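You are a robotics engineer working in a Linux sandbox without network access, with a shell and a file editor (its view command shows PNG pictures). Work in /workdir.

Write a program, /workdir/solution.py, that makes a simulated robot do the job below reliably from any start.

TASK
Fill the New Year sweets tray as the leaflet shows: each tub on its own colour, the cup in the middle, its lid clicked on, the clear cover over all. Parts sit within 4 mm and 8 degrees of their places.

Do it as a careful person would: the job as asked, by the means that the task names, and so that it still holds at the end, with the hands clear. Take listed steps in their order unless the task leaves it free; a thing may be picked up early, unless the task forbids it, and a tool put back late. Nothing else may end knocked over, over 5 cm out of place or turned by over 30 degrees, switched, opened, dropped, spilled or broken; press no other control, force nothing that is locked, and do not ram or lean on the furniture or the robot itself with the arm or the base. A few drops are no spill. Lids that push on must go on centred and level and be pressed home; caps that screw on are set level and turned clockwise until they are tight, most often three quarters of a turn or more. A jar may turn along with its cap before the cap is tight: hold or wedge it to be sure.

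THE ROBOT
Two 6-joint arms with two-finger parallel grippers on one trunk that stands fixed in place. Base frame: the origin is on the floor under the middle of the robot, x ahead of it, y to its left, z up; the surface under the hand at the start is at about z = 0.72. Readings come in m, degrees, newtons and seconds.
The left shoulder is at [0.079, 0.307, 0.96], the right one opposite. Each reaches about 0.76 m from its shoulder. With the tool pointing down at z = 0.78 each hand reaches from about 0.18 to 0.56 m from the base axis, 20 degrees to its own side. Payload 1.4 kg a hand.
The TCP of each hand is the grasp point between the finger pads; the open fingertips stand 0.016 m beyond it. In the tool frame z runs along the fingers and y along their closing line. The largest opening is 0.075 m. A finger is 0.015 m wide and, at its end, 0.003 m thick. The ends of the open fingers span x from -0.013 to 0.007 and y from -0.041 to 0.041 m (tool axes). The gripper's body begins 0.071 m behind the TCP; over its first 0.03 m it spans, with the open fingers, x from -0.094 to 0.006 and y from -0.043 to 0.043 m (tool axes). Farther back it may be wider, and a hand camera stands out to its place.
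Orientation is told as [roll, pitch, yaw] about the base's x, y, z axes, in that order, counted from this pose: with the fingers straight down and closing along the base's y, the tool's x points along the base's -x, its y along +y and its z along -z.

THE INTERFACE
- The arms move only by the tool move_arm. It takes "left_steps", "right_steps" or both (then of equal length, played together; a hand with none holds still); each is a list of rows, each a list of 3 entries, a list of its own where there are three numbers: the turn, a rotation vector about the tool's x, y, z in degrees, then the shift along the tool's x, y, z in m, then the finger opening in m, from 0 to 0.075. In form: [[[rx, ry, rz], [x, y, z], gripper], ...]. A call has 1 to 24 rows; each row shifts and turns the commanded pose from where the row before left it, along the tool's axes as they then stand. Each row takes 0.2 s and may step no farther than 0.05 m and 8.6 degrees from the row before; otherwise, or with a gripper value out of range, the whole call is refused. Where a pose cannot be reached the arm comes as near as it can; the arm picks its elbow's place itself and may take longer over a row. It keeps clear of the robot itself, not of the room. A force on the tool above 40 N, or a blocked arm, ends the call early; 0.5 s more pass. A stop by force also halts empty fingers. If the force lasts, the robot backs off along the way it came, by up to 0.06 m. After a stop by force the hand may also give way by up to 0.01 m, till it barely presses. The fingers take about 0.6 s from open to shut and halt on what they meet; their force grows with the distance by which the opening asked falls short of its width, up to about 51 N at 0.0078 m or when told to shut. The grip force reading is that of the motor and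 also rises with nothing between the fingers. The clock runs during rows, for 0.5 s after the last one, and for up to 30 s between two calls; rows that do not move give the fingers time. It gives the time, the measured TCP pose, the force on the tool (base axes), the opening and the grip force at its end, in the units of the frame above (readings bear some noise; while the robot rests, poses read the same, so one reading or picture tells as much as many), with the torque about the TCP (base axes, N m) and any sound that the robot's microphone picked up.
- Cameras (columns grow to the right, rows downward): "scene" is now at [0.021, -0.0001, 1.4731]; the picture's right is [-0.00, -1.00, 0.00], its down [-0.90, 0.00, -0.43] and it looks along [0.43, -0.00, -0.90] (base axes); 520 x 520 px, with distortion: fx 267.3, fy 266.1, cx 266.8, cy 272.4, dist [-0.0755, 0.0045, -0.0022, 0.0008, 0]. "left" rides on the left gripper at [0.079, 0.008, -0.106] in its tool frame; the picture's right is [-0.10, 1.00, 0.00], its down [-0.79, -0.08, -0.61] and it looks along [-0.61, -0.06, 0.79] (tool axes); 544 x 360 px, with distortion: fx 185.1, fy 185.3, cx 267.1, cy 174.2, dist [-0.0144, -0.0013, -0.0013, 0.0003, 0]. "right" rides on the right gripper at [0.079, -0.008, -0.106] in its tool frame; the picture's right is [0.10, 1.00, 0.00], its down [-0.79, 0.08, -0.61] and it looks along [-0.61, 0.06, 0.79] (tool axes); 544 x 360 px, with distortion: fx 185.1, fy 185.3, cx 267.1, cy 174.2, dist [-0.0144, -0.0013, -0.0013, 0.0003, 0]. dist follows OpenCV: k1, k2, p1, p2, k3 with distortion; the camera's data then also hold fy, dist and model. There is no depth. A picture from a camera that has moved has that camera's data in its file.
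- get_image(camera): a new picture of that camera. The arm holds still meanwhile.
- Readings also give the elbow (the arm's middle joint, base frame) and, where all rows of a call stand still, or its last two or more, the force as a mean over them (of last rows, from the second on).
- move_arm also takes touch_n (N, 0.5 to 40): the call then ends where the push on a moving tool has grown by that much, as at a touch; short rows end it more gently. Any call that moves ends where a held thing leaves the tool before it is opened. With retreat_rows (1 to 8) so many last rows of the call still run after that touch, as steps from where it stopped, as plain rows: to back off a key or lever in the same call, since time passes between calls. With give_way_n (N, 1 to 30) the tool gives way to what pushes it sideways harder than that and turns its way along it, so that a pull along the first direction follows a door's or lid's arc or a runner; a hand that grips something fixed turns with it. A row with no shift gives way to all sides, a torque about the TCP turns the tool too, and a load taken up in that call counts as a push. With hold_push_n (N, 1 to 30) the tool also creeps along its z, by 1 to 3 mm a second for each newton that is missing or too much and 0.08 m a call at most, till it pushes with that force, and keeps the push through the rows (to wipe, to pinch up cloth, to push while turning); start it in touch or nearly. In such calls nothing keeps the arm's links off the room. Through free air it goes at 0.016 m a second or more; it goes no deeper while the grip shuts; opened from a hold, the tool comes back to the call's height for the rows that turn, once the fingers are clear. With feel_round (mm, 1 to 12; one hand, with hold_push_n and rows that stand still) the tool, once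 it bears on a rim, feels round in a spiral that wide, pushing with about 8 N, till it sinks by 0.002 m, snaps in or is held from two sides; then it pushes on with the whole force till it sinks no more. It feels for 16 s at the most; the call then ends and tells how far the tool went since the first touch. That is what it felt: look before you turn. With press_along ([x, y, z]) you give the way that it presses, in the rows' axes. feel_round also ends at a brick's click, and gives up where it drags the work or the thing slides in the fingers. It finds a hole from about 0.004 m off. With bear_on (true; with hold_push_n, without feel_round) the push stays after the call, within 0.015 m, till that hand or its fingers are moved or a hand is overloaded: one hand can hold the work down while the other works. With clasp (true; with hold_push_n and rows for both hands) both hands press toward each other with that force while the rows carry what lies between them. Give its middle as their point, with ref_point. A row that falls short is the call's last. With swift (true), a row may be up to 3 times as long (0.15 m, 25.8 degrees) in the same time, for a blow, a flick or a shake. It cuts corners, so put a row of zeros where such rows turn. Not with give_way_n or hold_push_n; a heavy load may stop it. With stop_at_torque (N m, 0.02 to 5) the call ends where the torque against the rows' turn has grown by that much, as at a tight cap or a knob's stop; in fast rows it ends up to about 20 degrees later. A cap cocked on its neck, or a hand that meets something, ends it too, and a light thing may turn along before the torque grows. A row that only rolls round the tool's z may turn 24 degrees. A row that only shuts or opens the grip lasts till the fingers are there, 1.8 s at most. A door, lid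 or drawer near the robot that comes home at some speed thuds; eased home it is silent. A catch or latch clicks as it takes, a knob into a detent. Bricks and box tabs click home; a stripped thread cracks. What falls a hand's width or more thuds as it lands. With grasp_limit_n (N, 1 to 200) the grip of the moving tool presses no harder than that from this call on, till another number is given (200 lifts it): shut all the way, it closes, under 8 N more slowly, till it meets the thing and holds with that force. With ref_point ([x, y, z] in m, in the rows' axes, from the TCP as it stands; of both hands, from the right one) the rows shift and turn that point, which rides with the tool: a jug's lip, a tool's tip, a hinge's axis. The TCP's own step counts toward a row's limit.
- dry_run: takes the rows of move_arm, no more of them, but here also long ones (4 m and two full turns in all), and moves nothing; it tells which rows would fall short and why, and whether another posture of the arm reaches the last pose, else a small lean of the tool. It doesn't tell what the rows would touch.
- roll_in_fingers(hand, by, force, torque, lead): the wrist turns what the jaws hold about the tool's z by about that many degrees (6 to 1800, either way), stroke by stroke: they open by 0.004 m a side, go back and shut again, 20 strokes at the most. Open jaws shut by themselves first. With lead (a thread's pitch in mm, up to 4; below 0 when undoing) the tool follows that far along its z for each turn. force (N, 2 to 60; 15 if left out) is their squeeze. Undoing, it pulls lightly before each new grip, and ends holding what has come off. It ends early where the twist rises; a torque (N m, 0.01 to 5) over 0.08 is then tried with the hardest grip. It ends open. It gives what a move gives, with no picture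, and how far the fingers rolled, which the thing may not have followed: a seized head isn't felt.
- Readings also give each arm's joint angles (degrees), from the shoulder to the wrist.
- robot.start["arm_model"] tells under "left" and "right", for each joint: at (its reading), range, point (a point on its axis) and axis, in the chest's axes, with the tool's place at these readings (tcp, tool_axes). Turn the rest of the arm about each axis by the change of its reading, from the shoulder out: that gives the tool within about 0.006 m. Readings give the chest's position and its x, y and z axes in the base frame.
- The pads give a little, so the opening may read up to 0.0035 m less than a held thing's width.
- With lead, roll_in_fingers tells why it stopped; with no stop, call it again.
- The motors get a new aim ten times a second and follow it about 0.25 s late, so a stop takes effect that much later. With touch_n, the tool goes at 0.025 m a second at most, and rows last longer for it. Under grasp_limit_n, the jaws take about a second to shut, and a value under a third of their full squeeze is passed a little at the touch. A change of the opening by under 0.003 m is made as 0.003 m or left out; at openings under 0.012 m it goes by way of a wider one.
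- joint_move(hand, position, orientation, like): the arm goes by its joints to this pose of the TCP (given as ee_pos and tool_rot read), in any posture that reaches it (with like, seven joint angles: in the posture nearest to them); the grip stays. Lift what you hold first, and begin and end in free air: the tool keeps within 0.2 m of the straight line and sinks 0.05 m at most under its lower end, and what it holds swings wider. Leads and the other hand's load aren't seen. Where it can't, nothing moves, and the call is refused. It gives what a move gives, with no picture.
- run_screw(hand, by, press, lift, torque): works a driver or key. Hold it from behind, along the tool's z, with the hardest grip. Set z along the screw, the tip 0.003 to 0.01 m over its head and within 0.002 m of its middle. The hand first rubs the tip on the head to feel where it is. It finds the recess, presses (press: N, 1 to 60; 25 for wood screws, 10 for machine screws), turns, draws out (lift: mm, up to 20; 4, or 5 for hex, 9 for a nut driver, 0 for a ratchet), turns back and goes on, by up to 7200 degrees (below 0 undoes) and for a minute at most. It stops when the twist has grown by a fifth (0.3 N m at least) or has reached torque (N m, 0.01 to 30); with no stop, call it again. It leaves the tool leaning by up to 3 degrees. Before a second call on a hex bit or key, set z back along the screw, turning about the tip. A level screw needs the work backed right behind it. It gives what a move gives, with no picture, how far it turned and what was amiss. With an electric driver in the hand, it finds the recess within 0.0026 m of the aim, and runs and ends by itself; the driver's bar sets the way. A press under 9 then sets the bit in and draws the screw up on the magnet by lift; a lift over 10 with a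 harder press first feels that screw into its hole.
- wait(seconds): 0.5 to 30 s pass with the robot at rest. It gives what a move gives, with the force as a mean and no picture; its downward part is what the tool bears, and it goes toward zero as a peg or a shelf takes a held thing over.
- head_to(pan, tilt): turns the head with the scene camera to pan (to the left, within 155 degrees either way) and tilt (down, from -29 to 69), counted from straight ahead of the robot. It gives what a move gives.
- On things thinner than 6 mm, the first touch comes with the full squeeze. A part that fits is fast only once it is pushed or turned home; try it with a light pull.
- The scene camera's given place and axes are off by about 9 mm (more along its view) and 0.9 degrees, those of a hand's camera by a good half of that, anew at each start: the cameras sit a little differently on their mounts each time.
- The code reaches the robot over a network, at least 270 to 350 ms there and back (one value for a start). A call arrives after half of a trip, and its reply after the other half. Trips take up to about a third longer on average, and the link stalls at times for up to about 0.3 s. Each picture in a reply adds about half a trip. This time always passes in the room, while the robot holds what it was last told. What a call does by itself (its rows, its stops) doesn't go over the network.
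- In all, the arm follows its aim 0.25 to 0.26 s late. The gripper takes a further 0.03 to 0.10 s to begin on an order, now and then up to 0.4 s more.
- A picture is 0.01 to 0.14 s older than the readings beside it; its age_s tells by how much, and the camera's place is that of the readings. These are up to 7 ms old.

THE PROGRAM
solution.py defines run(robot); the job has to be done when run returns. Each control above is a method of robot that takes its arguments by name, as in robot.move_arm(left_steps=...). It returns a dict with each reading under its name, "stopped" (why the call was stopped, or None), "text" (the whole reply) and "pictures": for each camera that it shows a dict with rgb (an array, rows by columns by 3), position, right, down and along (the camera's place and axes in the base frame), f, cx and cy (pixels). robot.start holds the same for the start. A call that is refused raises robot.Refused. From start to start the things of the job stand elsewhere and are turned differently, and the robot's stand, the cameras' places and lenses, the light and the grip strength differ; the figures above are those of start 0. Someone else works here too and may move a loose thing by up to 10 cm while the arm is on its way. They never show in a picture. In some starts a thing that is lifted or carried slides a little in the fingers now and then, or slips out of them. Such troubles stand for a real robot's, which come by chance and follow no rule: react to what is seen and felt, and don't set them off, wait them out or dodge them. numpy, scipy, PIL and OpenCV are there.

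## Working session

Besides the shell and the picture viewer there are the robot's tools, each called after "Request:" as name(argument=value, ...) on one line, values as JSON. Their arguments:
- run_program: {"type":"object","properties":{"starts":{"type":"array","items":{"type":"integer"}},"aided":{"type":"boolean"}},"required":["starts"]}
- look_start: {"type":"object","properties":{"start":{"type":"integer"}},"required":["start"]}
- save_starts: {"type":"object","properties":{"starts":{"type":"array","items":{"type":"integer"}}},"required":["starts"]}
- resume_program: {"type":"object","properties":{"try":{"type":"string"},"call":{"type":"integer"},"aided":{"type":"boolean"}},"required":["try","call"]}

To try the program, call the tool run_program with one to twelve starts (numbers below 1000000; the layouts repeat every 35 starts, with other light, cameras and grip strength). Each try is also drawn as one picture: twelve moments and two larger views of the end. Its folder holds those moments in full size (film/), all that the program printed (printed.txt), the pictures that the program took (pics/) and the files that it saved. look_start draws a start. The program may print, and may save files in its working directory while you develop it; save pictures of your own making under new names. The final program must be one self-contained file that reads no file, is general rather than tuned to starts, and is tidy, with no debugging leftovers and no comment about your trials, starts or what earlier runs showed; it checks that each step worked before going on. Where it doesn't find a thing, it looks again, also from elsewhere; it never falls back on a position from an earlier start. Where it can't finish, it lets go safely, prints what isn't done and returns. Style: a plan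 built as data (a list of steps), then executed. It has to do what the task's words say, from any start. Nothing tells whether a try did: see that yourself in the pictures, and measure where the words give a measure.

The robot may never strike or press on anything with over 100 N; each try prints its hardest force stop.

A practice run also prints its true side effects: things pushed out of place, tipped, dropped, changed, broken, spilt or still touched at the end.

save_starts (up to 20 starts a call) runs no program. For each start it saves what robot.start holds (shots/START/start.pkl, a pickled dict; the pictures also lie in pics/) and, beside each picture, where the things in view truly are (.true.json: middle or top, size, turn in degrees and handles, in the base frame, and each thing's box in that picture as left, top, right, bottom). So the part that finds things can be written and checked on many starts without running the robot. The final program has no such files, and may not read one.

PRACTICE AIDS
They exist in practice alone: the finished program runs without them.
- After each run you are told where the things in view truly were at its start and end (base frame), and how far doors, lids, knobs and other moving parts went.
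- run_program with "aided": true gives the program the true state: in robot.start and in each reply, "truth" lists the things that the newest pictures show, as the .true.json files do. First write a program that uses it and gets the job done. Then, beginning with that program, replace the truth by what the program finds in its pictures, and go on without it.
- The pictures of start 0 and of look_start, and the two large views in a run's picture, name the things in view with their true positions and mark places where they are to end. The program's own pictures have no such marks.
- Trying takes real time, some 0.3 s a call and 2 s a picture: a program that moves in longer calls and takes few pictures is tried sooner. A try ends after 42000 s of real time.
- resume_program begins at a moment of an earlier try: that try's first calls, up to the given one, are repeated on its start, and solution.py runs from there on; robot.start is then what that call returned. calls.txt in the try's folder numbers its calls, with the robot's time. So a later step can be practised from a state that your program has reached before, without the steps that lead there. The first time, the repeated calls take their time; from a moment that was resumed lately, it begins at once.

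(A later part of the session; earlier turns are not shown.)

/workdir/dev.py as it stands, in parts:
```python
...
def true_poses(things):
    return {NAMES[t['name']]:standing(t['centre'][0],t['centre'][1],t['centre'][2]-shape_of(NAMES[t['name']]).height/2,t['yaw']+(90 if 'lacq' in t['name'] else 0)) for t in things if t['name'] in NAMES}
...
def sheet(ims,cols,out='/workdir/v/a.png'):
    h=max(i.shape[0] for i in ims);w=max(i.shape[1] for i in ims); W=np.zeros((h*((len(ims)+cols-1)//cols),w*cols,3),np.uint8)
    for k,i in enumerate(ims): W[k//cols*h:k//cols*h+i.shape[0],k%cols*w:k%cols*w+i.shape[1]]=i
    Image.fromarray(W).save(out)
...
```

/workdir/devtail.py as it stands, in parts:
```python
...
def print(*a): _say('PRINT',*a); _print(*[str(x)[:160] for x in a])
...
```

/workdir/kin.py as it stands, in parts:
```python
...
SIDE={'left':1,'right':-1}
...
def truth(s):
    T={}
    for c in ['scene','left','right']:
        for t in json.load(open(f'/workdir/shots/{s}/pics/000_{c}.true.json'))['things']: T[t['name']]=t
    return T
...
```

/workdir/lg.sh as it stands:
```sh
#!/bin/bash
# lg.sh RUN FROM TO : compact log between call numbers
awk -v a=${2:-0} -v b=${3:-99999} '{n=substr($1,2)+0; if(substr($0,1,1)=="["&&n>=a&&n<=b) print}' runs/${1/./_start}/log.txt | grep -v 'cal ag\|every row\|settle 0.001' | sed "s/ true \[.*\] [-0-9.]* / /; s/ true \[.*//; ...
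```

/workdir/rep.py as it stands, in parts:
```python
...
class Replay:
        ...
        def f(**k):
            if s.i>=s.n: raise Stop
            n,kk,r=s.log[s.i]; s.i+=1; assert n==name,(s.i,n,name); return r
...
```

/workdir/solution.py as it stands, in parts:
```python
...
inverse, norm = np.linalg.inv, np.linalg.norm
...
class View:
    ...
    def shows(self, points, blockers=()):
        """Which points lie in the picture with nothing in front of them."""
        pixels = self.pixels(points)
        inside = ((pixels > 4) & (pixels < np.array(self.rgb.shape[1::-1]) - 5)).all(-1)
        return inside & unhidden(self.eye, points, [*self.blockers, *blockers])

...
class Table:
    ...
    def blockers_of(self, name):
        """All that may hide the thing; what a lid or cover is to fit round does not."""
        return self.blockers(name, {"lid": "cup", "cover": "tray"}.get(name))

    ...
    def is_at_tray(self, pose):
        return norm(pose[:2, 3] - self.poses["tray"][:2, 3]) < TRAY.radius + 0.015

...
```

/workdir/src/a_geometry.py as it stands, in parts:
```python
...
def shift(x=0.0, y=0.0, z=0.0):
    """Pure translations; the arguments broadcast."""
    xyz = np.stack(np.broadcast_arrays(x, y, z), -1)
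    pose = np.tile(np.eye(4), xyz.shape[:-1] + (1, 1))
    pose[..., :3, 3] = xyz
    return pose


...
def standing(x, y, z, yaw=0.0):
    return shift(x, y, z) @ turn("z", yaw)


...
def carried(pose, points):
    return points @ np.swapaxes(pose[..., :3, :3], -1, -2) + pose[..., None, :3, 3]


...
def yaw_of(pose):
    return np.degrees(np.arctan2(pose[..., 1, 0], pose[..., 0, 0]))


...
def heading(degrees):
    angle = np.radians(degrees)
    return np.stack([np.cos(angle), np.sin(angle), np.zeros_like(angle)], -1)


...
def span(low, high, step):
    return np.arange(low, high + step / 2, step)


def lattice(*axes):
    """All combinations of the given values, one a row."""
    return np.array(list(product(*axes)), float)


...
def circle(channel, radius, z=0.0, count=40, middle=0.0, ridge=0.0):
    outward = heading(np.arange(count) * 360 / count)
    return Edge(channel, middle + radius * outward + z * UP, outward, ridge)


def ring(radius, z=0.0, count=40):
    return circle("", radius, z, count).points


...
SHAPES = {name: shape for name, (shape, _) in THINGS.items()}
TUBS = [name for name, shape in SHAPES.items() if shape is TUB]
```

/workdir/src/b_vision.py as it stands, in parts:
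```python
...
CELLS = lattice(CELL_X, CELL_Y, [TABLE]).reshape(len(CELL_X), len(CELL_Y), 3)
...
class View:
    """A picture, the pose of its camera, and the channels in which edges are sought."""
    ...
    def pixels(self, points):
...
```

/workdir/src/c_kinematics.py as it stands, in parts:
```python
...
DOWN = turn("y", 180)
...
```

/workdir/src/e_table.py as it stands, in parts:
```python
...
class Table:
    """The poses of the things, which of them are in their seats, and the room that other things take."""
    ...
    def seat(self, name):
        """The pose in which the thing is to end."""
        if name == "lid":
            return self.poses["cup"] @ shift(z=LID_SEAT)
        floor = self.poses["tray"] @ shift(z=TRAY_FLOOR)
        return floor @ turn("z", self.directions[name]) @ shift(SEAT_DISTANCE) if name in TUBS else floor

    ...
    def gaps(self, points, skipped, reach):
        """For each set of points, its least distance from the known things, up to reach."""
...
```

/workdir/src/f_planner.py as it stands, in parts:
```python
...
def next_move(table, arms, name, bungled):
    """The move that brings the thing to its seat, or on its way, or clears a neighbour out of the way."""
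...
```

```bash
cd /workdir && python - <<'E'
import pickle,numpy as np,cv2
st,log=pickle.load(open('runs/023_start46/log.pkl','rb'))
ims=[]
for n in (405,414,426,441):
    r=log[n-1][2]; k=log[n-1][1]['camera']; im=r['pictures'][k]['rgb'].copy()
    for t in r['truth']:
        if 'melon' in t['name']: print(n,t)
    ims.append(im)
cv2.imwrite('v/a.png',cv2.resize(np.vstack([np.hstack(ims[:2]),np.hstack(ims[2:])]),None,fx=1.4,fy=1.4)[...,::-1])
E
```

```text
405 {'name': 'melon seed cup', 'centre': [0.155, 0.133, 0.743], 'size': [0.056, 0.056, 0.046], 'yaw': -150.0, 'tilt': 0, 'foot_top_z': [0.72, 0.766]}
414 {'name': 'melon seed cup', 'centre': [0.155, 0.133, 0.743], 'size': [0.056, 0.056, 0.046], 'yaw': -150.0, 'tilt': 0, 'foot_top_z': [0.72, 0.766]}
426 {'name': 'melon seed cup', 'centre': [0.155, 0.133, 0.743], 'size': [0.056, 0.056, 0.046], 'yaw': -150.0, 'tilt': 0, 'foot_top_z': [0.72, 0.766]}
441 {'name': 'melon seed cup', 'centre': [0.155, 0.133, 0.743], 'size': [0.056, 0.056, 0.046], 'yaw': -150.0, 'tilt': 0, 'foot_top_z': [0.72, 0.766]}
```

View /workdir/v/a.png

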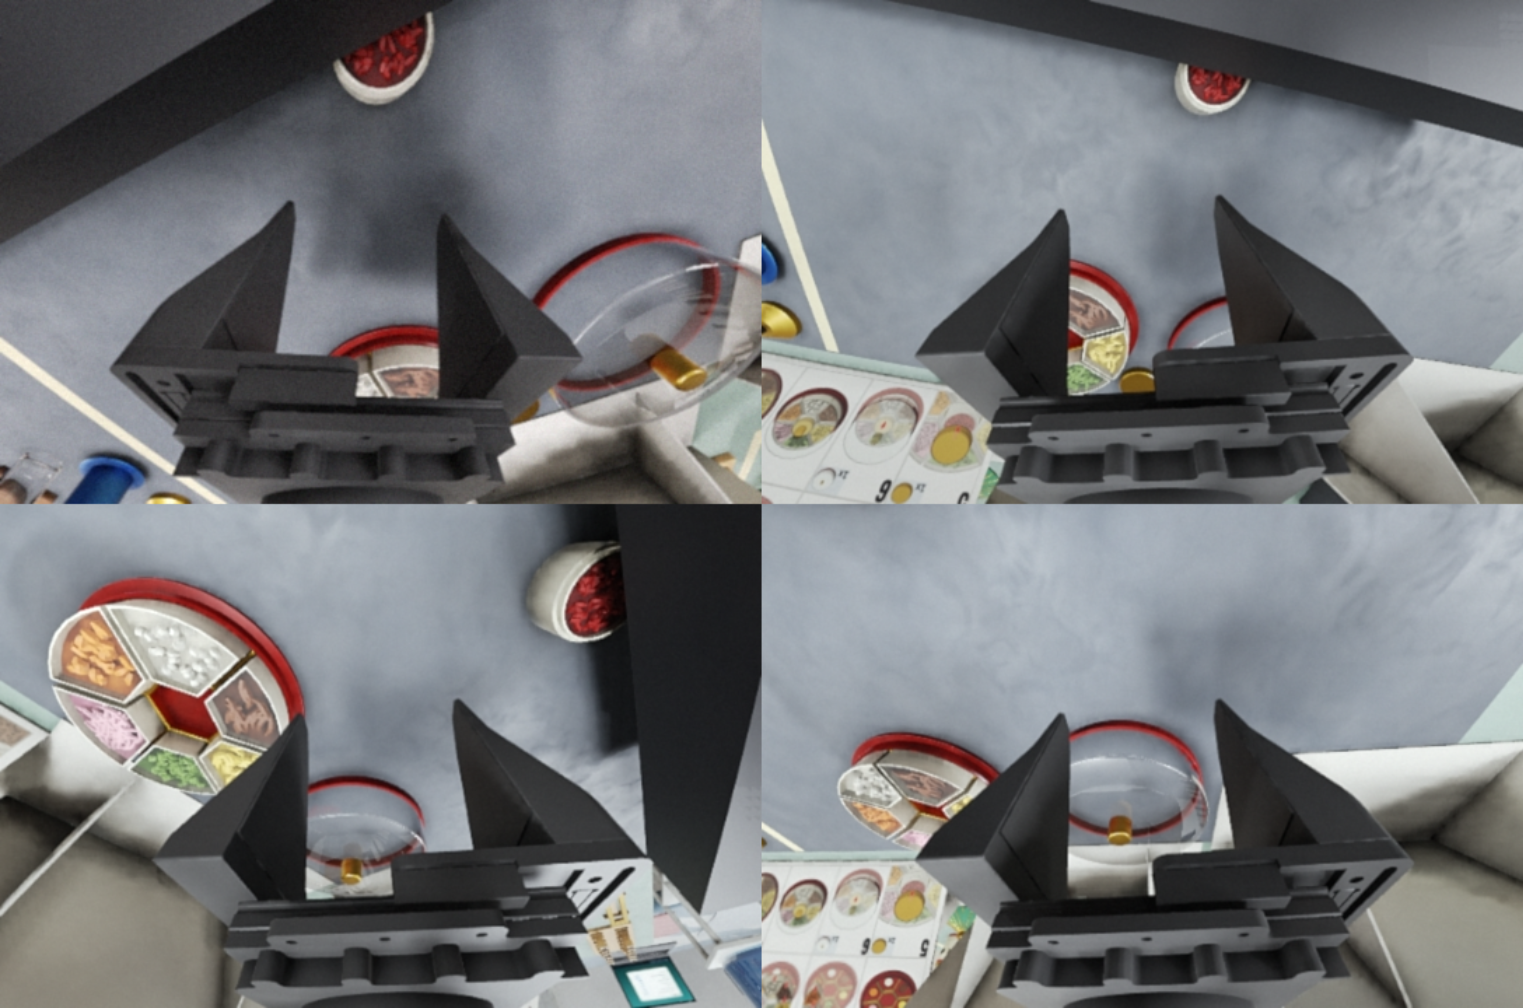

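```bash
cd /workdir && cat rst.py dev.py rp.sh ed.py; cp solution.py sol_023.py; W=170 ./lg.sh 023.46 575 612; W=170 ./lg.sh 023.46 700 745; W=170 ./lg.sh 023.69 | grep -B3 -A3 PRINT
```

```text
"""replay RUN.S up to call N and pickle the table/arm state -> state.pkl"""
from rep import *
def upto(run,n):
    run=run.replace('.','_start'); G={}; exec(compile(open(f'/workdir/runs/{run}/solution.py').read(),'sol','exec'),G); R=Replay(run,n)
    with contextlib.redirect_stdout(io.StringIO()):
        try: G['run'](R)
        except Stop: pass
    j=G['_J'][-1]
    return dict(table=dict(j.table.__dict__),arms={h:a.pose for h,a in j.arms.items()},bungled=j.bungled,held=j.held and dict(j.held.__dict__))
if __name__=='__main__': pickle.dump(upto(sys.argv[1],int(sys.argv[2])),open(f'/workdir/v/state_{sys.argv[1]}_{sys.argv[2]}.pkl','wb'))
import glob, json, pickle
for f in sorted(glob.glob('/workdir/src/*.py')): exec(compile(open(f).read(),f,'exec'))
from PIL import Image
NAMES={'pumpkin seed tub':'green tub','coconut ribbon tub':'pink tub','candied kumquat tub':'orange tub','lotus seed tub':'white tub','candied tamarind tub':'brown tub','candied ginger tub':'yellow tub','melon seed cup':'cup','gold cup lid':'lid','clear tray cover':'cover','lacquer sweets tray':'tray'}
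def shape_of(n): return {'cup':CUP,'lid':LID,'cover':COVER,'tray':TRAY}.get(n,TUB)
def true_poses(things):
    return {NAMES[t['name']]:standing(t['centre'][0],t['centre'][1],t['centre'][2]-shape_of(NAMES[t['name']]).height/2,t['yaw']+(90 if 'lacq' in t['name'] else 0)) for t in things if t['name'] in NAMES}
def overlay(view,items,k=3,blockers=(),crop=None):
    im=cv2.resize(view.picture['rgb'],None,fx=k,fy=k,interpolation=cv2.INTER_CUBIC); al=[]
    for shape,pose in items:
        for e in shape.edges(carried(inverse(pose),view.eye[None])[0]):
            P=carried(pose,e.points); s=view.shows(P,blockers)
            for u,ok in zip(view.pixels(P),s):
                if np.abs(u).max()<2000: cv2.circle(im,tuple(int(a) for a in np.round((u+.5)*k-.5)),1,(0,255,255) if ok else (255,0,255),-1); al.append(u)
    if crop:
        c=(np.clip(np.min(al,0),0,None)+np.clip(np.max(al,0),None,im.shape[1::-1]))/2*k; im=np.array(Image.fromarray(im).crop((int(c[0])-crop,int(c[1])-crop,int(c[0])+crop,int(c[1])+crop)))
    return im
def sheet(ims,cols,out='/workdir/v/a.png'):
    h=max(i.shape[0] for i in ims);w=max(i.shape[1] for i in ims); W=np.zeros((h*((len(ims)+cols-1)//cols),w*cols,3),np.uint8)
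    for k,i in enumerate(ims): W[k//cols*h:k//cols*h+i.shape[0],k%cols*w:k%cols*w+i.shape[1]]=i
    Image.fromarray(W).save(out)
np.set_printoptions(suppress=True,linewidth=200)
#!/bin/bash
cd /workdir; printf '%s\n' "$@" | sed 's/\./_start/' | OMP_NUM_THREADS=1 xargs -P2 -n1 timeout 550 python rep.py
def sub(f,a,b,n=1):
    import glob
    f=glob.glob(f'/workdir/src/{f}*')[0] if len(f)==1 else f
    s=open(f).read(); assert s.count(a)>=1,(f,a); open(f,'w').write(s.replace(a,b,n))
[580]  look_for cup [480.0,-300.0]
[580]  measure cup False 0.0 err [71.6,-47.0,0.3] yaw 0.0 tilt 0.1/0 
[580]  discover cup err [299.1,-586.1,42.6] yaw 0.0 tilt 1.8/0
[580]  measure cup True 0.72 err [298.6,-585.0,43.1] yaw 0.0 tilt 1.6/0 
[580] plan cup seat right lean 20 cant 0 tilt 0 cost 3.9 
[586]  measure cup True 0.69 err [304.6,-590.2,43.6] yaw 0.0 tilt 1.3/0 
[587] plan cup seat right lean 15 cant -1 tilt 0 cost 3.7 
[596]    sink [-1.5,-0.1,0.9,-0.0,-0.1,-0.1] [0.8,0.9,1.2]
[597]    shut 0.0 0.1
[597] PRINT place cup: the grip has missed the cup
[603]  discover cup None
[603] == survey t None cpu 312 seated 6 missing ['cup']
[606]  look_for cup [459.3,-456.8]
[606]  measure cup True 0.68 err [297.5,-589.4,47.4] yaw 0.0 tilt 1.8/0 
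[606] plan cup seat right lean 30 cant -0 tilt 0 cost 4.1 
[611]  measure cup False 0.51 err [297.5,-589.4,47.4] yaw 0.0 tilt 1.8/0 
[611]  discover cup None
[611] PRINT place cup: the cup is not where it was seen
[703]  look_for cup [456.4,-464.2]
[703]  measure cup True 0.76 err [304.2,-609.2,41.8] yaw 0.0 tilt 6.6/0 
[703] plan cup seat right lean -10 cant 1 tilt 0 cost 8.1 
[707]  measure cup True 0.72 err [304.6,-607.6,38.9] yaw 0.0 tilt 8.0/0 
[708] plan cup seat right lean -10 cant 0 tilt 0 cost 7.5 
[717]    sink [0.2,0.1,-0.4,0.3,0.0,-0.0] [1.4,-0.5,0.6]
[718]    shut 0.0573 15.3
[727] PRINT place cup: the cup does not sit well in the fingers
[742]    !! {'right OOR': "row 1 (row 1: the arm would meet the robot's body; short by 0.005 m and 0.0 degrees)"}
[743]    !! {'right OOR': "row 1 (row 1: the arm would meet the robot's body; short by 0.007 m and 0.0 degrees)"}
[744]    !! {'right OOR': "row 1 (row 1: the arm would meet the robot's body; short by 0.007 m and 0.0 degrees)"}
[744]    sink [-0.5,-0.1,33.2,-0.1,-0.4,-0.0] [1.9,2.3,16.3]
[268] plan white tub seat right lean -20 cant 0 tilt 0 cost 3.7 
[272]  measure white tub False 0.14 err [18.7,-104.3,-0.1] yaw 4.2 tilt 0.0/0 
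[272]  discover white tub None
[272] PRINT place white tub: the white tub is not where it was seen
[277]  discover white tub err [-4.1,-3.7,-0.1] yaw 0.5 tilt 0.1/0
[277] == survey t None cpu 108 seated 3 missing []
[277] plan white tub seat right lean 10 cant 0 tilt 0 cost 2.0 
```

```bash
cd /workdir && cat rep.py; cat > t60.py <<'E'
"""tint errors of every hand-camera measure in a replay"""
from rep import *
run=sys.argv[1]; G={}; exec(compile(open(f'/workdir/runs/{run}/solution.py').read(),'sol','exec'),G); R=Replay(run,10**6)
np=G['np']; out=[]; J=G['Job']; f=J.measure
def g(j,view,name,guess):
    r=f(j,view,name,guess)
    if r:
        pose=j.table.poses[name]; sh=G['SHAPES'][name]; face=G['carried'](pose,sh.face)
        t=G['_TRUE'].get(name); d=np.linalg.norm(pose[:2,3]-t['centre'][:2]) if t else 9
        seen=view.shows(face,j.table.blockers_of(name))
        try:
            tints=view.tints(face); m=np.median(tints[seen] if seen.any() else tints,0); e=float(G['tint_errors'](name,m))
        except Exception as x: m=np.zeros(3); e=-1
        out.append((run,len(G['_LOG']),name,d,G['_AG'][0],e,m,seen.mean(),name in j.table.seated or j.table.is_at_tray(pose)))
    return r
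J.measure=g
with contextlib.redirect_stdout(io.StringIO()):
    try: G['run'](R)
    except Stop: pass
pickle.dump(out,open(f'v/tint_{run}.pkl','wb'))
E
ls -d runs/023* | xargs -n1 basename | OMP_NUM_THREADS=1 timeout 570 xargs -P2 -n1 python t60.py; ls v/tint_*
```

```text
"""replay a run with its own solution.py; collects the state at each hand-camera measurement"""
import pickle,sys,runpy,copy,io,contextlib
import numpy as np
class Stop(BaseException): pass
class Refused(Exception): pass
class Replay:
    Refused=Refused; replay=1
    def __init__(s,run,n): s.start,s.log=pickle.load(open(f'/workdir/runs/{run}/log.pkl','rb')); s.i=0; s.n=min(n,len(s.log))
    def __getattr__(s,name):
        def f(**k):
            if s.i>=s.n: raise Stop
            n,kk,r=s.log[s.i]; s.i+=1; assert n==name,(s.i,n,name); return r
        return f
def states(run,n=10**9):
    G={}; exec(compile(open(f'/workdir/runs/{run}/solution.py').read(),'sol','exec'),G); R=Replay(run,n); out=[]
    for m in ('measure','measure_tray','measure_grip'):
        def w(f,m):
            def g(j,v,*a,**k):
                e=dict(i=R.i,kind=m,arg=a[0] if m=='measure' else None,pic=v.picture,pose=v.pose,tool=v.tool,blockers=v.blockers,poses=dict(j.table.poses),seated=set(j.table.seated),dirs=j.table.directions,held=j.held and (j.held.name,j.held.grip),truth=R.log[R.i-1][2].get('truth'))
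                out.append(e)
                try: return f(j,v,*a,**k)
                finally: e['after']=dict(j.table.poses); e['grip']=j.held and j.held.grip; e['ag']=G['_AG'][0]
            return g
        setattr(G['Job'],m,w(getattr(G['Job'],m),m))
    with contextlib.redirect_stdout(io.StringIO()):
        try: G['run'](R)
        except Stop: pass
    return out,G
if __name__=='__main__':
    for run in sys.argv[1:]: pickle.dump(states(run)[0],open(f'/workdir/runs/{run}/states.pkl','wb'))
v/tint_023_start46.pkl
v/tint_023_start47.pkl
v/tint_023_start54.pkl
v/tint_023_start55.pkl
v/tint_023_start56.pkl
v/tint_023_start59.pkl
v/tint_023_start60.pkl
v/tint_023_start61.pkl
v/tint_023_start62.pkl
```

```bash
cd /workdir && for r in 023_start63 023_start64 023_start69; do echo $r; done | OMP_NUM_THREADS=1 timeout 500 xargs -P2 -n1 python t60.py; cat > t61.py <<'E'
import pickle,glob,numpy as np
np.set_printoptions(suppress=True,precision=2,linewidth=200)
A=[x for f in sorted(glob.glob('v/tint_*.pkl')) for x in pickle.load(open(f,'rb'))]
for n in sorted({a[2] for a in A}):
    e=np.array([a[5] for a in A if a[2]==n and a[3]<0.02]); print(n,len(e),np.percentile(e,[0,50,90,98,100]), 'nomat',(e<0).sum())
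for a in A:
    if a[3]>=0.02 or a[5]>1.2: print(a[0],a[1],a[2],round(a[3],3),a[4],round(a[5],2),a[6],round(a[7],2),a[8])
E
python t61.py
```

```text
brown tub 38 [0.07 0.36 0.81 0.91 0.92] nomat 0
cover 22 [0.05 0.18 0.31 0.38 0.4 ] nomat 0
cup 25 [0.03 0.36 0.71 0.82 0.9 ] nomat 0
green tub 26 [0.04 0.43 0.95 1.22 1.42] nomat 0
lid 22 [0.02 0.23 0.55 0.57 0.58] nomat 0
orange tub 31 [0.16 0.74 1.18 1.34 1.45] nomat 0
pink tub 35 [0.03 0.33 0.82 1.36 1.73] nomat 0
white tub 28 [0.04 0.27 0.7  0.92 0.96] nomat 0
yellow tub 44 [0.07 0.34 1.07 1.6  1.89] nomat 0
023_start46 220 orange tub 0.008 0.94 1.25 [ 0.38 -0.31 -0.26] 1.0 True
023_start46 580 cup 0.657 0.72 0.51 [ 0.79 -0.05 -0.69] 1.0 False
023_start46 586 cup 0.664 0.69 -1 [0. 0. 0.] 1.0 False
023_start46 606 cup 0.66 0.68 2.38 [-0.    0.    0.21] 1.0 False
023_start46 620 cup 0.674 0.67 2.2 [ 0.    0.   -0.12] 1.0 False
023_start46 625 cup 0.685 0.66 2.2 [ 0.   -0.   -0.09] 1.0 False
023_start46 642 cup 0.684 0.69 2.14 [ 0.01 -0.03 -0.16] 1.0 False
023_start46 648 cup 0.676 0.67 2.3 [-0.    0.01  0.07] 1.0 False
023_start46 661 cup 0.682 0.69 2.18 [ 0.   -0.   -0.15] 1.0 False
023_start46 677 cup 0.672 0.65 2.32 [ 0.   -0.01  0.15] 1.0 False
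023_start46 682 cup 0.669 0.68 2.37 [0.  0.  0.2] 1.0 False
023_start46 703 cup 0.679 0.76 2.13 [ 0.01 -0.02 -0.22] 1.0 False
023_start46 707 cup 0.677 0.72 2.15 [-0.   -0.03 -0.22] 1.0 False
023_start46 856 cup 0.334 0.57 0.75 [ 1.18 -0.22 -0.68] 0.62 True
023_start47 113 green tub 0.005 0.97 1.42 [-0.08 -0.25 -0.36] 1.0 False
023_start47 332 yellow tub 0.026 0.76 0.39 [ 0.13 -0.45  0.18] 1.0 False
023_start47 376 yellow tub 0.016 0.99 1.36 [ 0.12 -0.35 -0.1 ] 1.0 False
023_start55 146 pink tub 0.006 0.91 1.73 [ 0.25  0.04 -0.04] 1.0 True
023_start55 182 orange tub 0.004 1.0 1.26 [ 0.44 -0.31 -0.18] 1.0 False
023_start56 71 green tub 0.024 0.96 0.27 [-0.14 -0.39 -0.15] 1.0 False
023_start56 99 green tub 0.022 0.98 0.24 [-0.17 -0.47 -0.01] 1.0 True
023_start56 108 pink tub 0.035 0.98 0.6 [0.24 0.04 0.41] 1.0 False
023_start56 142 pink tub 0.023 0.98 0.76 [0.23 0.05 0.3 ] 1.0 True
023_start56 150 orange tub 0.026 0.94 0.47 [ 0.44 -0.4   0.08] 1.0 False
023_start56 176 orange tub 0.025 1.0 0.49 [ 0.45 -0.41  0.05] 1.0 False
023_start56 187 orange tub 0.023 1.0 0.8 [ 0.4  -0.34 -0.11] 1.0 False
023_start56 216 orange tub 0.022 0.98 1.19 [ 0.42 -0.37 -0.25] 1.0 True
023_start56 228 white tub 0.033 0.98 0.19 [ 0.05 -0.1   0.44] 1.0 False
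023_start56 273 brown tub 0.027 1.0 0.13 [ 0.24 -0.13 -0.17] 1.0 False
023_start56 273 yellow tub 0.03 0.88 0.21 [ 0.09 -0.46  0.32] 1.0 False
023_start56 318 yellow tub 0.026 0.95 1.21 [ 0.14 -0.44 -0.09] 1.0 False
023_start56 395 cup 0.021 0.85 0.32 [ 1.07 -0.06 -0.7 ] 1.0 True
023_start56 439 lid 0.02 0.98 0.08 [ 0.26 -0.96 -0.15] 1.0 True
023_start56 508 cover 0.021 0.7 0.14 [ 0.3  -1.   -0.35] 1.0 True
023_start59 340 yellow tub 0.002 0.97 1.89 [ 0.12 -0.4  -0.31] 1.0 False
023_start60 391 yellow tub 0.004 0.97 1.55 [ 0.1  -0.36 -0.18] 1.0 False
023_start61 70 yellow tub 0.022 0.63 0.43 [ 0.07 -0.4   0.31] 1.0 False
023_start63 74 green tub 0.022 1.0 0.54 [-0.12 -0.41 -0.21] 1.0 False
023_start63 94 green tub 0.024 0.99 0.38 [-0.14 -0.41 -0.18] 1.0 False
023_start63 105 green tub 0.021 0.99 0.16 [-0.13 -0.4  -0.04] 1.0 False
023_start63 134 green tub 0.021 0.93 0.42 [-0.13 -0.39  0.05] 1.0 True
023_start63 144 pink tub 0.021 1.0 0.16 [0.16 0.04 0.44] 1.0 False
023_start63 184 pink tub 0.02 0.99 0.33 [0.12 0.04 0.46] 1.0 False
023_start63 184 orange tub 0.021 0.92 1.02 [ 0.19 -0.32  0.1 ] 1.0 False
023_start63 184 white tub 0.026 0.61 0.28 [ 0.03 -0.05  0.31] 1.0 False
023_start63 217 pink tub 0.02 0.98 0.94 [0.1  0.02 0.16] 1.0 True
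023_start63 227 orange tub 0.021 0.99 0.35 [ 0.36 -0.35 -0.01] 1.0 False
023_start63 270 yellow tub 0.023 1.0 0.58 [ 0.08 -0.42  0.42] 0.89 False
023_start63 277 yellow tub 0.025 0.96 0.11 [ 0.08 -0.43  0.23] 1.0 False
023_start63 367 yellow tub 0.021 0.96 0.13 [ 0.09 -0.52  0.27] 1.0 False
023_start63 385 yellow tub 0.025 0.9 0.12 [ 0.09 -0.5   0.26] 1.0 False
023_start63 467 yellow tub 0.021 0.94 0.17 [ 0.09 -0.49  0.22] 1.0 True
023_start63 507 cup 0.021 0.94 0.3 [ 1.03 -0.09 -0.67] 1.0 True
023_start63 516 lid 0.023 0.9 0.48 [ 0.36 -1.01 -0.62] 1.0 False
023_start63 624 cover 0.021 0.62 0.14 [ 0.25 -0.97 -0.39] 1.0 True
023_start69 263 orange tub 0.005 1.0 1.45 [ 0.4  -0.29 -0.29] 1.0 True
```

```bash
cd /workdir && cat > t62.py <<'E'
from dev import *
st,log=pickle.load(open('runs/023_start46/log.pkl','rb'))
ims=[]
for n in (405,414,423,426):
    r=log[n-1][2]; k=log[n-1][1]['camera']; v=View(r['pictures'][k]); im=v.picture['rgb'].copy()
    im=cv2.resize((255*(im/255)**0.6).astype(np.uint8),None,fx=1.4,fy=1.4)
    for z,c in ((0.858,(255,0,0)),(0.82,(0,255,0)),(0.80,(0,255,255)),(0.78,(255,255,0))):
        for u in v.pixels(lattice([0.168],span(-0.4,0.4,0.01),[z])):
            if np.abs(u).max()<2000: cv2.circle(im,tuple(int(a) for a in u*1.4),1,c,-1)
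    for u in v.pixels(ring(0.028,0.766)+[0.155,0.133,0]): cv2.circle(im,tuple(int(a) for a in u*1.4),1,(255,0,255),-1)
    ims.append(im)
sheet(ims,2)
E
python t62.py; grep -n -i "platform\|body" /workdir/*.md 2>/dev/null | head; python - <<'E'
import pickle
st,log=pickle.load(open('/workdir/runs/023_start46/log.pkl','rb'))
print([k for k in st]); 
for n,k,r in log:
    if n=='dry_run' and any('short' in x for x in r): print(r['text'][:600]); break
E
```

```text
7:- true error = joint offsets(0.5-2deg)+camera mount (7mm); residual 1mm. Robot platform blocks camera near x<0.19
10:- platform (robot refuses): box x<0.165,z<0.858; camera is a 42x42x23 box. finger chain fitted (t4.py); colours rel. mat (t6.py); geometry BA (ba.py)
['stopped', 'text', 't', 'left_ee_pos', 'left_tool_rot', 'left_contact_force', 'left_torque', 'left_opening', 'left_grip_force', 'left_joint angles', 'left_elbow', 'right_ee_pos', 'right_tool_rot', 'right_contact_force', 'right_torque', 'right_opening', 'right_grip_force', 'right_joint angles', 'right_elbow', 'chest position', 'chest axes', 'head pan, tilt', 'truth', 'pictures', 'arm_model']
```

View /workdir/v/a.png

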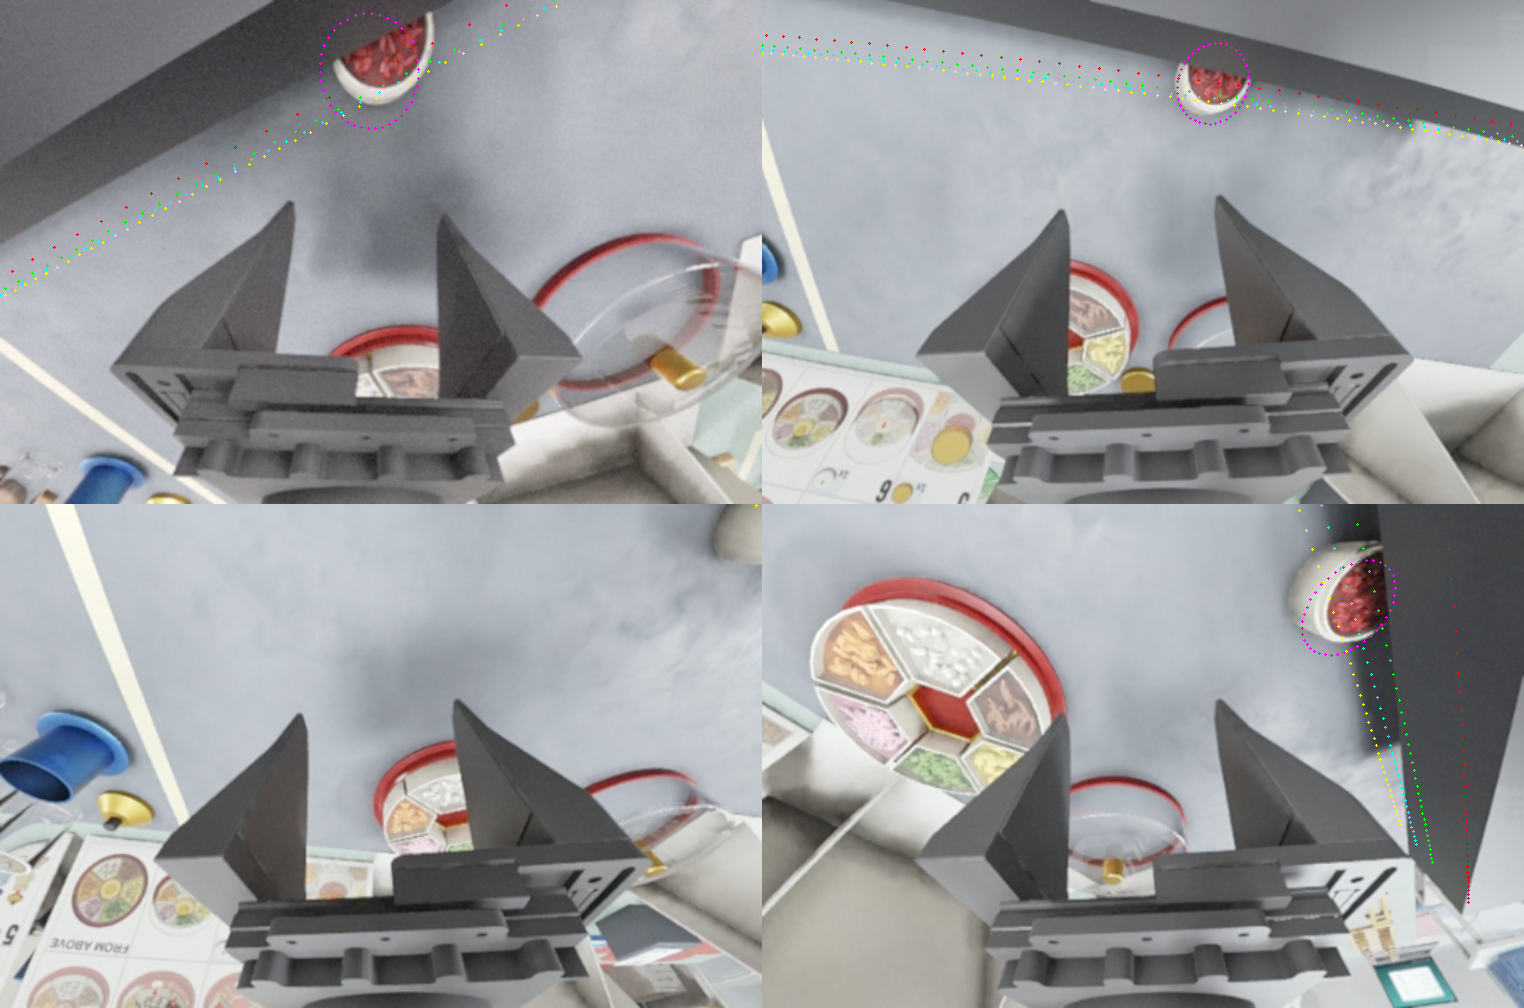

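```bash
cd /workdir && cat > t63.py <<'E'
"""moves by someone: truth jumps of things that are not gripped"""
import pickle,glob,sys,numpy as np
tot=0
for d in sorted(glob.glob('runs/0[0-9][0-9]_start*')):
    if d[5:8]<sys.argv[1]: continue
    try: st,log=pickle.load(open(d+'/log.pkl','rb'))
    except Exception: continue
    tot+=1; last={}; touched=set()
    for i,(n,k,r) in enumerate(log):
        for h in ('left','right'):
            if f'{h}_ee_pos' in r:
                p=np.array(r[f'{h}_ee_pos'])
                for nm,c in last.items():
                    if np.linalg.norm(p[:2]-c[:2])<0.06 and p[2]<c[2]+0.045: touched.add(nm)
        if n!='get_image': continue
        for t in r.get('truth') or []:
            nm=t['name']
            if not any(w in nm for w in ('tub','seed cup','cup lid','tray cover','sweets tray')) or 'leaflet' in nm: continue
            c=np.array(t['centre'])
            if nm in last and nm not in touched and np.linalg.norm(c-last[nm])>0.025: print(d[5:],i+1,nm,last[nm],c,round(np.linalg.norm(c-last[nm]),3))
            last[nm]=c
print(tot)
E
timeout 550 python t63.py 010
```

```text
011_start1 81 pumpkin seed tub [ 0.398 -0.084  0.737] [ 0.336 -0.041  0.737] 0.075
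014_start16 77 pumpkin seed tub [ 0.586 -0.103  0.737] [ 0.552 -0.152  0.737] 0.06
014_start23 246 lotus seed tub [ 0.451 -0.36   0.737] [ 0.483 -0.403  0.737] 0.054
014_start5 69 pumpkin seed tub [ 0.517 -0.245  0.737] [ 0.545 -0.232  0.737] 0.031
014_start6 165 lacquer sweets tray [ 0.46  -0.02   0.729] [ 0.487 -0.016  0.729] 0.027
014_start7 290 candied tamarind tub [ 0.491 -0.129  0.737] [ 0.438 -0.124  0.737] 0.053
014_start9 71 pumpkin seed tub [ 0.321 -0.162  0.737] [ 0.332 -0.214  0.737] 0.053
018_start35 14 clear tray cover [0.46  0.22  0.759] [0.409 0.219 0.759] 0.051
018_start38 361 melon seed cup [0.254 0.174 0.743] [0.22  0.252 0.743] 0.085
018_start46 240 candied tamarind tub [ 0.395 -0.266  0.737] [ 0.437 -0.18   0.737] 0.096
023_start46 405 melon seed cup [0.231 0.087 0.743] [0.155 0.133 0.743] 0.089
023_start54 69 pumpkin seed tub [ 0.467 -0.079  0.737] [ 0.388 -0.054  0.737] 0.083
023_start63 270 lotus seed tub [ 0.529 -0.248  0.737] [ 0.501 -0.205  0.737] 0.051
023_start69 272 lotus seed tub [ 0.443 -0.365  0.737] [ 0.419 -0.268  0.737] 0.1
50
```

```bash
cd /workdir && cat t12.py; ls shots | head -50 | tr '\n' ' '; cat *.md | cut -c1-250
```

```text
from dev import *
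from kin import truth
from multiprocessing import Pool
import time,sys,types
DIR={'green tub':30,'yellow tub':90,'brown tub':150,'white tub':-150,'orange tub':-90,'pink tub':-30}
def desc(m):
    g=m.grip; lean=np.degrees(np.arctan2(-g[2,0],-g[2,2])); c=np.degrees(np.arcsin(m.pick[2,1]))
    return f"{m.name[:2]}{dict(s='',l='*',d='~')[m.kind[0]]}:{m.hand[0]}{lean:.0f}{f'c{c:.0f}' if abs(c)>1 else ''}{f't{tilt_of(m.end):.0f}' if tilt_of(m.end)>1 else ''}({m.cost:.0f})"+(str(np.round(difference(m.end,m.start)[[0,1,5]]*[100,100,1]).astype(int).tolist()).replace(' ','') if m.kind[0]=='d' else '')
def one(s):
    T=Table(); tr=truth(s); T.poses=true_poses(tr.values() if isinstance(tr,dict) else tr); T.directions=DIR
    T.room[:]=np.minimum(T.poses['tray'][0,3]+0.14-CELLS[...,0],1); T.room[-1]=1
    arms=[types.SimpleNamespace(refuses=lambda p:False,hand=h,pose=standing(0.17,0.47*SIDE[h],0.93,50*SIDE[h])@DOWN) for h in SIDE]; o=[]; t0=time.time()
    for n in TUBS+['cup','lid','cover']:
        for k in range(4):
            try: m=next_move(T,arms,n,[])
            except Trouble as e: o.append('FAIL '+n); break
            o.append(desc(m)); T.poses[m.name]=m.end if m.kind!='seat' else T.seat(n)
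            if m.kind=='seat': break
        T.poses[n]=T.seat(n); T.seated.add(n)
    return f'{s} '+' '.join(o)+f' {time.time()-t0:.0f}s'
for l in Pool(2).map(one,[int(a) for a in sys.argv[1:]] or range(35)): print(l)
0 1 10 100 101 102 103 104 105 106 107 108 109 11 110 111 112 113 114 12 13 14 15 16 17 18 19 2 20 21 22 23 24 25 26 27 28 29 3 30 31 32 33 34 35 36 37 38 39 4 # notes
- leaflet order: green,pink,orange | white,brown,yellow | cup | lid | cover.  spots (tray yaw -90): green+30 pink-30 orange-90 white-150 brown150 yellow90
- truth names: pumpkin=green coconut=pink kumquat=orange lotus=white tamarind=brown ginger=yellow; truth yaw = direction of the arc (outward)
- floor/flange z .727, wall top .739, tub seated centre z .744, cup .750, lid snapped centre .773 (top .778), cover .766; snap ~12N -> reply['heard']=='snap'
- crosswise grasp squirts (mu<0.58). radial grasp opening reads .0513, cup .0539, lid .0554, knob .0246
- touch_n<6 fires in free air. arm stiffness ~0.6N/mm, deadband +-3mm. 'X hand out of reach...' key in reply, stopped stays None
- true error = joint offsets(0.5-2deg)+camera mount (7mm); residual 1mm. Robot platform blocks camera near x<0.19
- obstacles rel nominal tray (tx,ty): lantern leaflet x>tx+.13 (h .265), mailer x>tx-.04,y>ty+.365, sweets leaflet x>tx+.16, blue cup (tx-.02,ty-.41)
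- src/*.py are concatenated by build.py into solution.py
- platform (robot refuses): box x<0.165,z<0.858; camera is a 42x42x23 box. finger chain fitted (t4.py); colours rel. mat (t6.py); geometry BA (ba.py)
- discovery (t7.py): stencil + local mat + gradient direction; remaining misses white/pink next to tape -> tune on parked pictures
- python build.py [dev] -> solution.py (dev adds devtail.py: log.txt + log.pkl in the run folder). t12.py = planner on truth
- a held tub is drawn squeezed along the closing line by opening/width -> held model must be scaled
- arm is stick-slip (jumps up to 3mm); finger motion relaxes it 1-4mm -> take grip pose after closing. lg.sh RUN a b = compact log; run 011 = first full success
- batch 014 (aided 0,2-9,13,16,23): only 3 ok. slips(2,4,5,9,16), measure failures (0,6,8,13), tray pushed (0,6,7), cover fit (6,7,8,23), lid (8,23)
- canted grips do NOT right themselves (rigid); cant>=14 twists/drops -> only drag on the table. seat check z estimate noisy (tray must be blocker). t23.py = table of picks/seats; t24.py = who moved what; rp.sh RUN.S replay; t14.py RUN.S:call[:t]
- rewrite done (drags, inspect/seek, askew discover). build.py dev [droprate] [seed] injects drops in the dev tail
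```

```bash
cd /workdir && cat > t64.py <<'E'
"""someone moves the thing 5-10 cm: how often can the planner not go on?"""
from dev import *
from kin import truth
from multiprocessing import Pool
import time,sys,types
DIR={'green tub':30,'yellow tub':90,'brown tub':150,'white tub':-150,'orange tub':-90,'pink tub':-30}
def one(s):
    rng=np.random.default_rng(s); T=Table(); tr=truth(s); T.poses=true_poses(tr.values() if isinstance(tr,dict) else tr); T.directions=DIR
    T.room[:]=np.minimum(T.poses['tray'][0,3]+0.14-CELLS[...,0],1); T.room[-1]=1
    arms=[types.SimpleNamespace(refuses=lambda p:False,hand=h,pose=standing(0.17,0.47*SIDE[h],0.93,50*SIDE[h])@DOWN) for h in SIDE]; o=[]
    for n in TUBS+['cup','lid','cover']:
        p0=T.poses[n]
        for rep in range(2):
            for k in range(50):
                p=shift(*(rng.uniform(.05,.1)*heading(rng.uniform(0,360))))@p0; pts=carried(p,SHAPES[n].corners)
                if T.gaps(pts*[1,1,0]+[0,0,.725],[n],0.02)>0.01 and pts[:,0].max()<T.poses['tray'][0,3]+.15: break
            else: continue
            T.poses[n]=p
            try: m=next_move(T,arms,n,[]); c=m.cost
            except Trouble: c=999
            o.append((s,n,p[0,3],p[1,3],yaw_of(p),c))
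        T.poses[n]=T.seat(n); T.seated.add(n)
    return o
A=[x for l in Pool(2).map(one,range(35)) for x in l]; pickle.dump(A,open('v/moved.pkl','wb'))
print(len(A),'fail',sum(a[5]>=100 for a in A),'x<.19',sum(a[2]<.19 for a in A))
for a in A:
    if a[5]>=60: print(a[0],a[1],np.round(a[2:],3))
E
OMP_NUM_THREADS=1 timeout 575 python t64.py
```

```text
617 fail 11 x<.19 19
0 cup [  0.157  -0.044   2.    999.   ]
4 green tub [  0.142  -0.029  52.    999.   ]
4 pink tub [  0.18    0.162 130.    999.   ]
11 pink tub [   0.154   -0.032 -174.     999.   ]
15 yellow tub [   0.168   -0.037 -160.     999.   ]
17 pink tub [  0.168  -0.004 108.    999.   ]
19 pink tub [   0.126    0.131 -163.     999.   ]
24 green tub [   0.153   -0.184 -171.     999.   ]
30 orange tub [  0.155  -0.217  28.    999.   ]
31 orange tub [  0.175  -0.183 179.    999.   ]
32 cup [  0.151   0.179 169.    999.   ]
```

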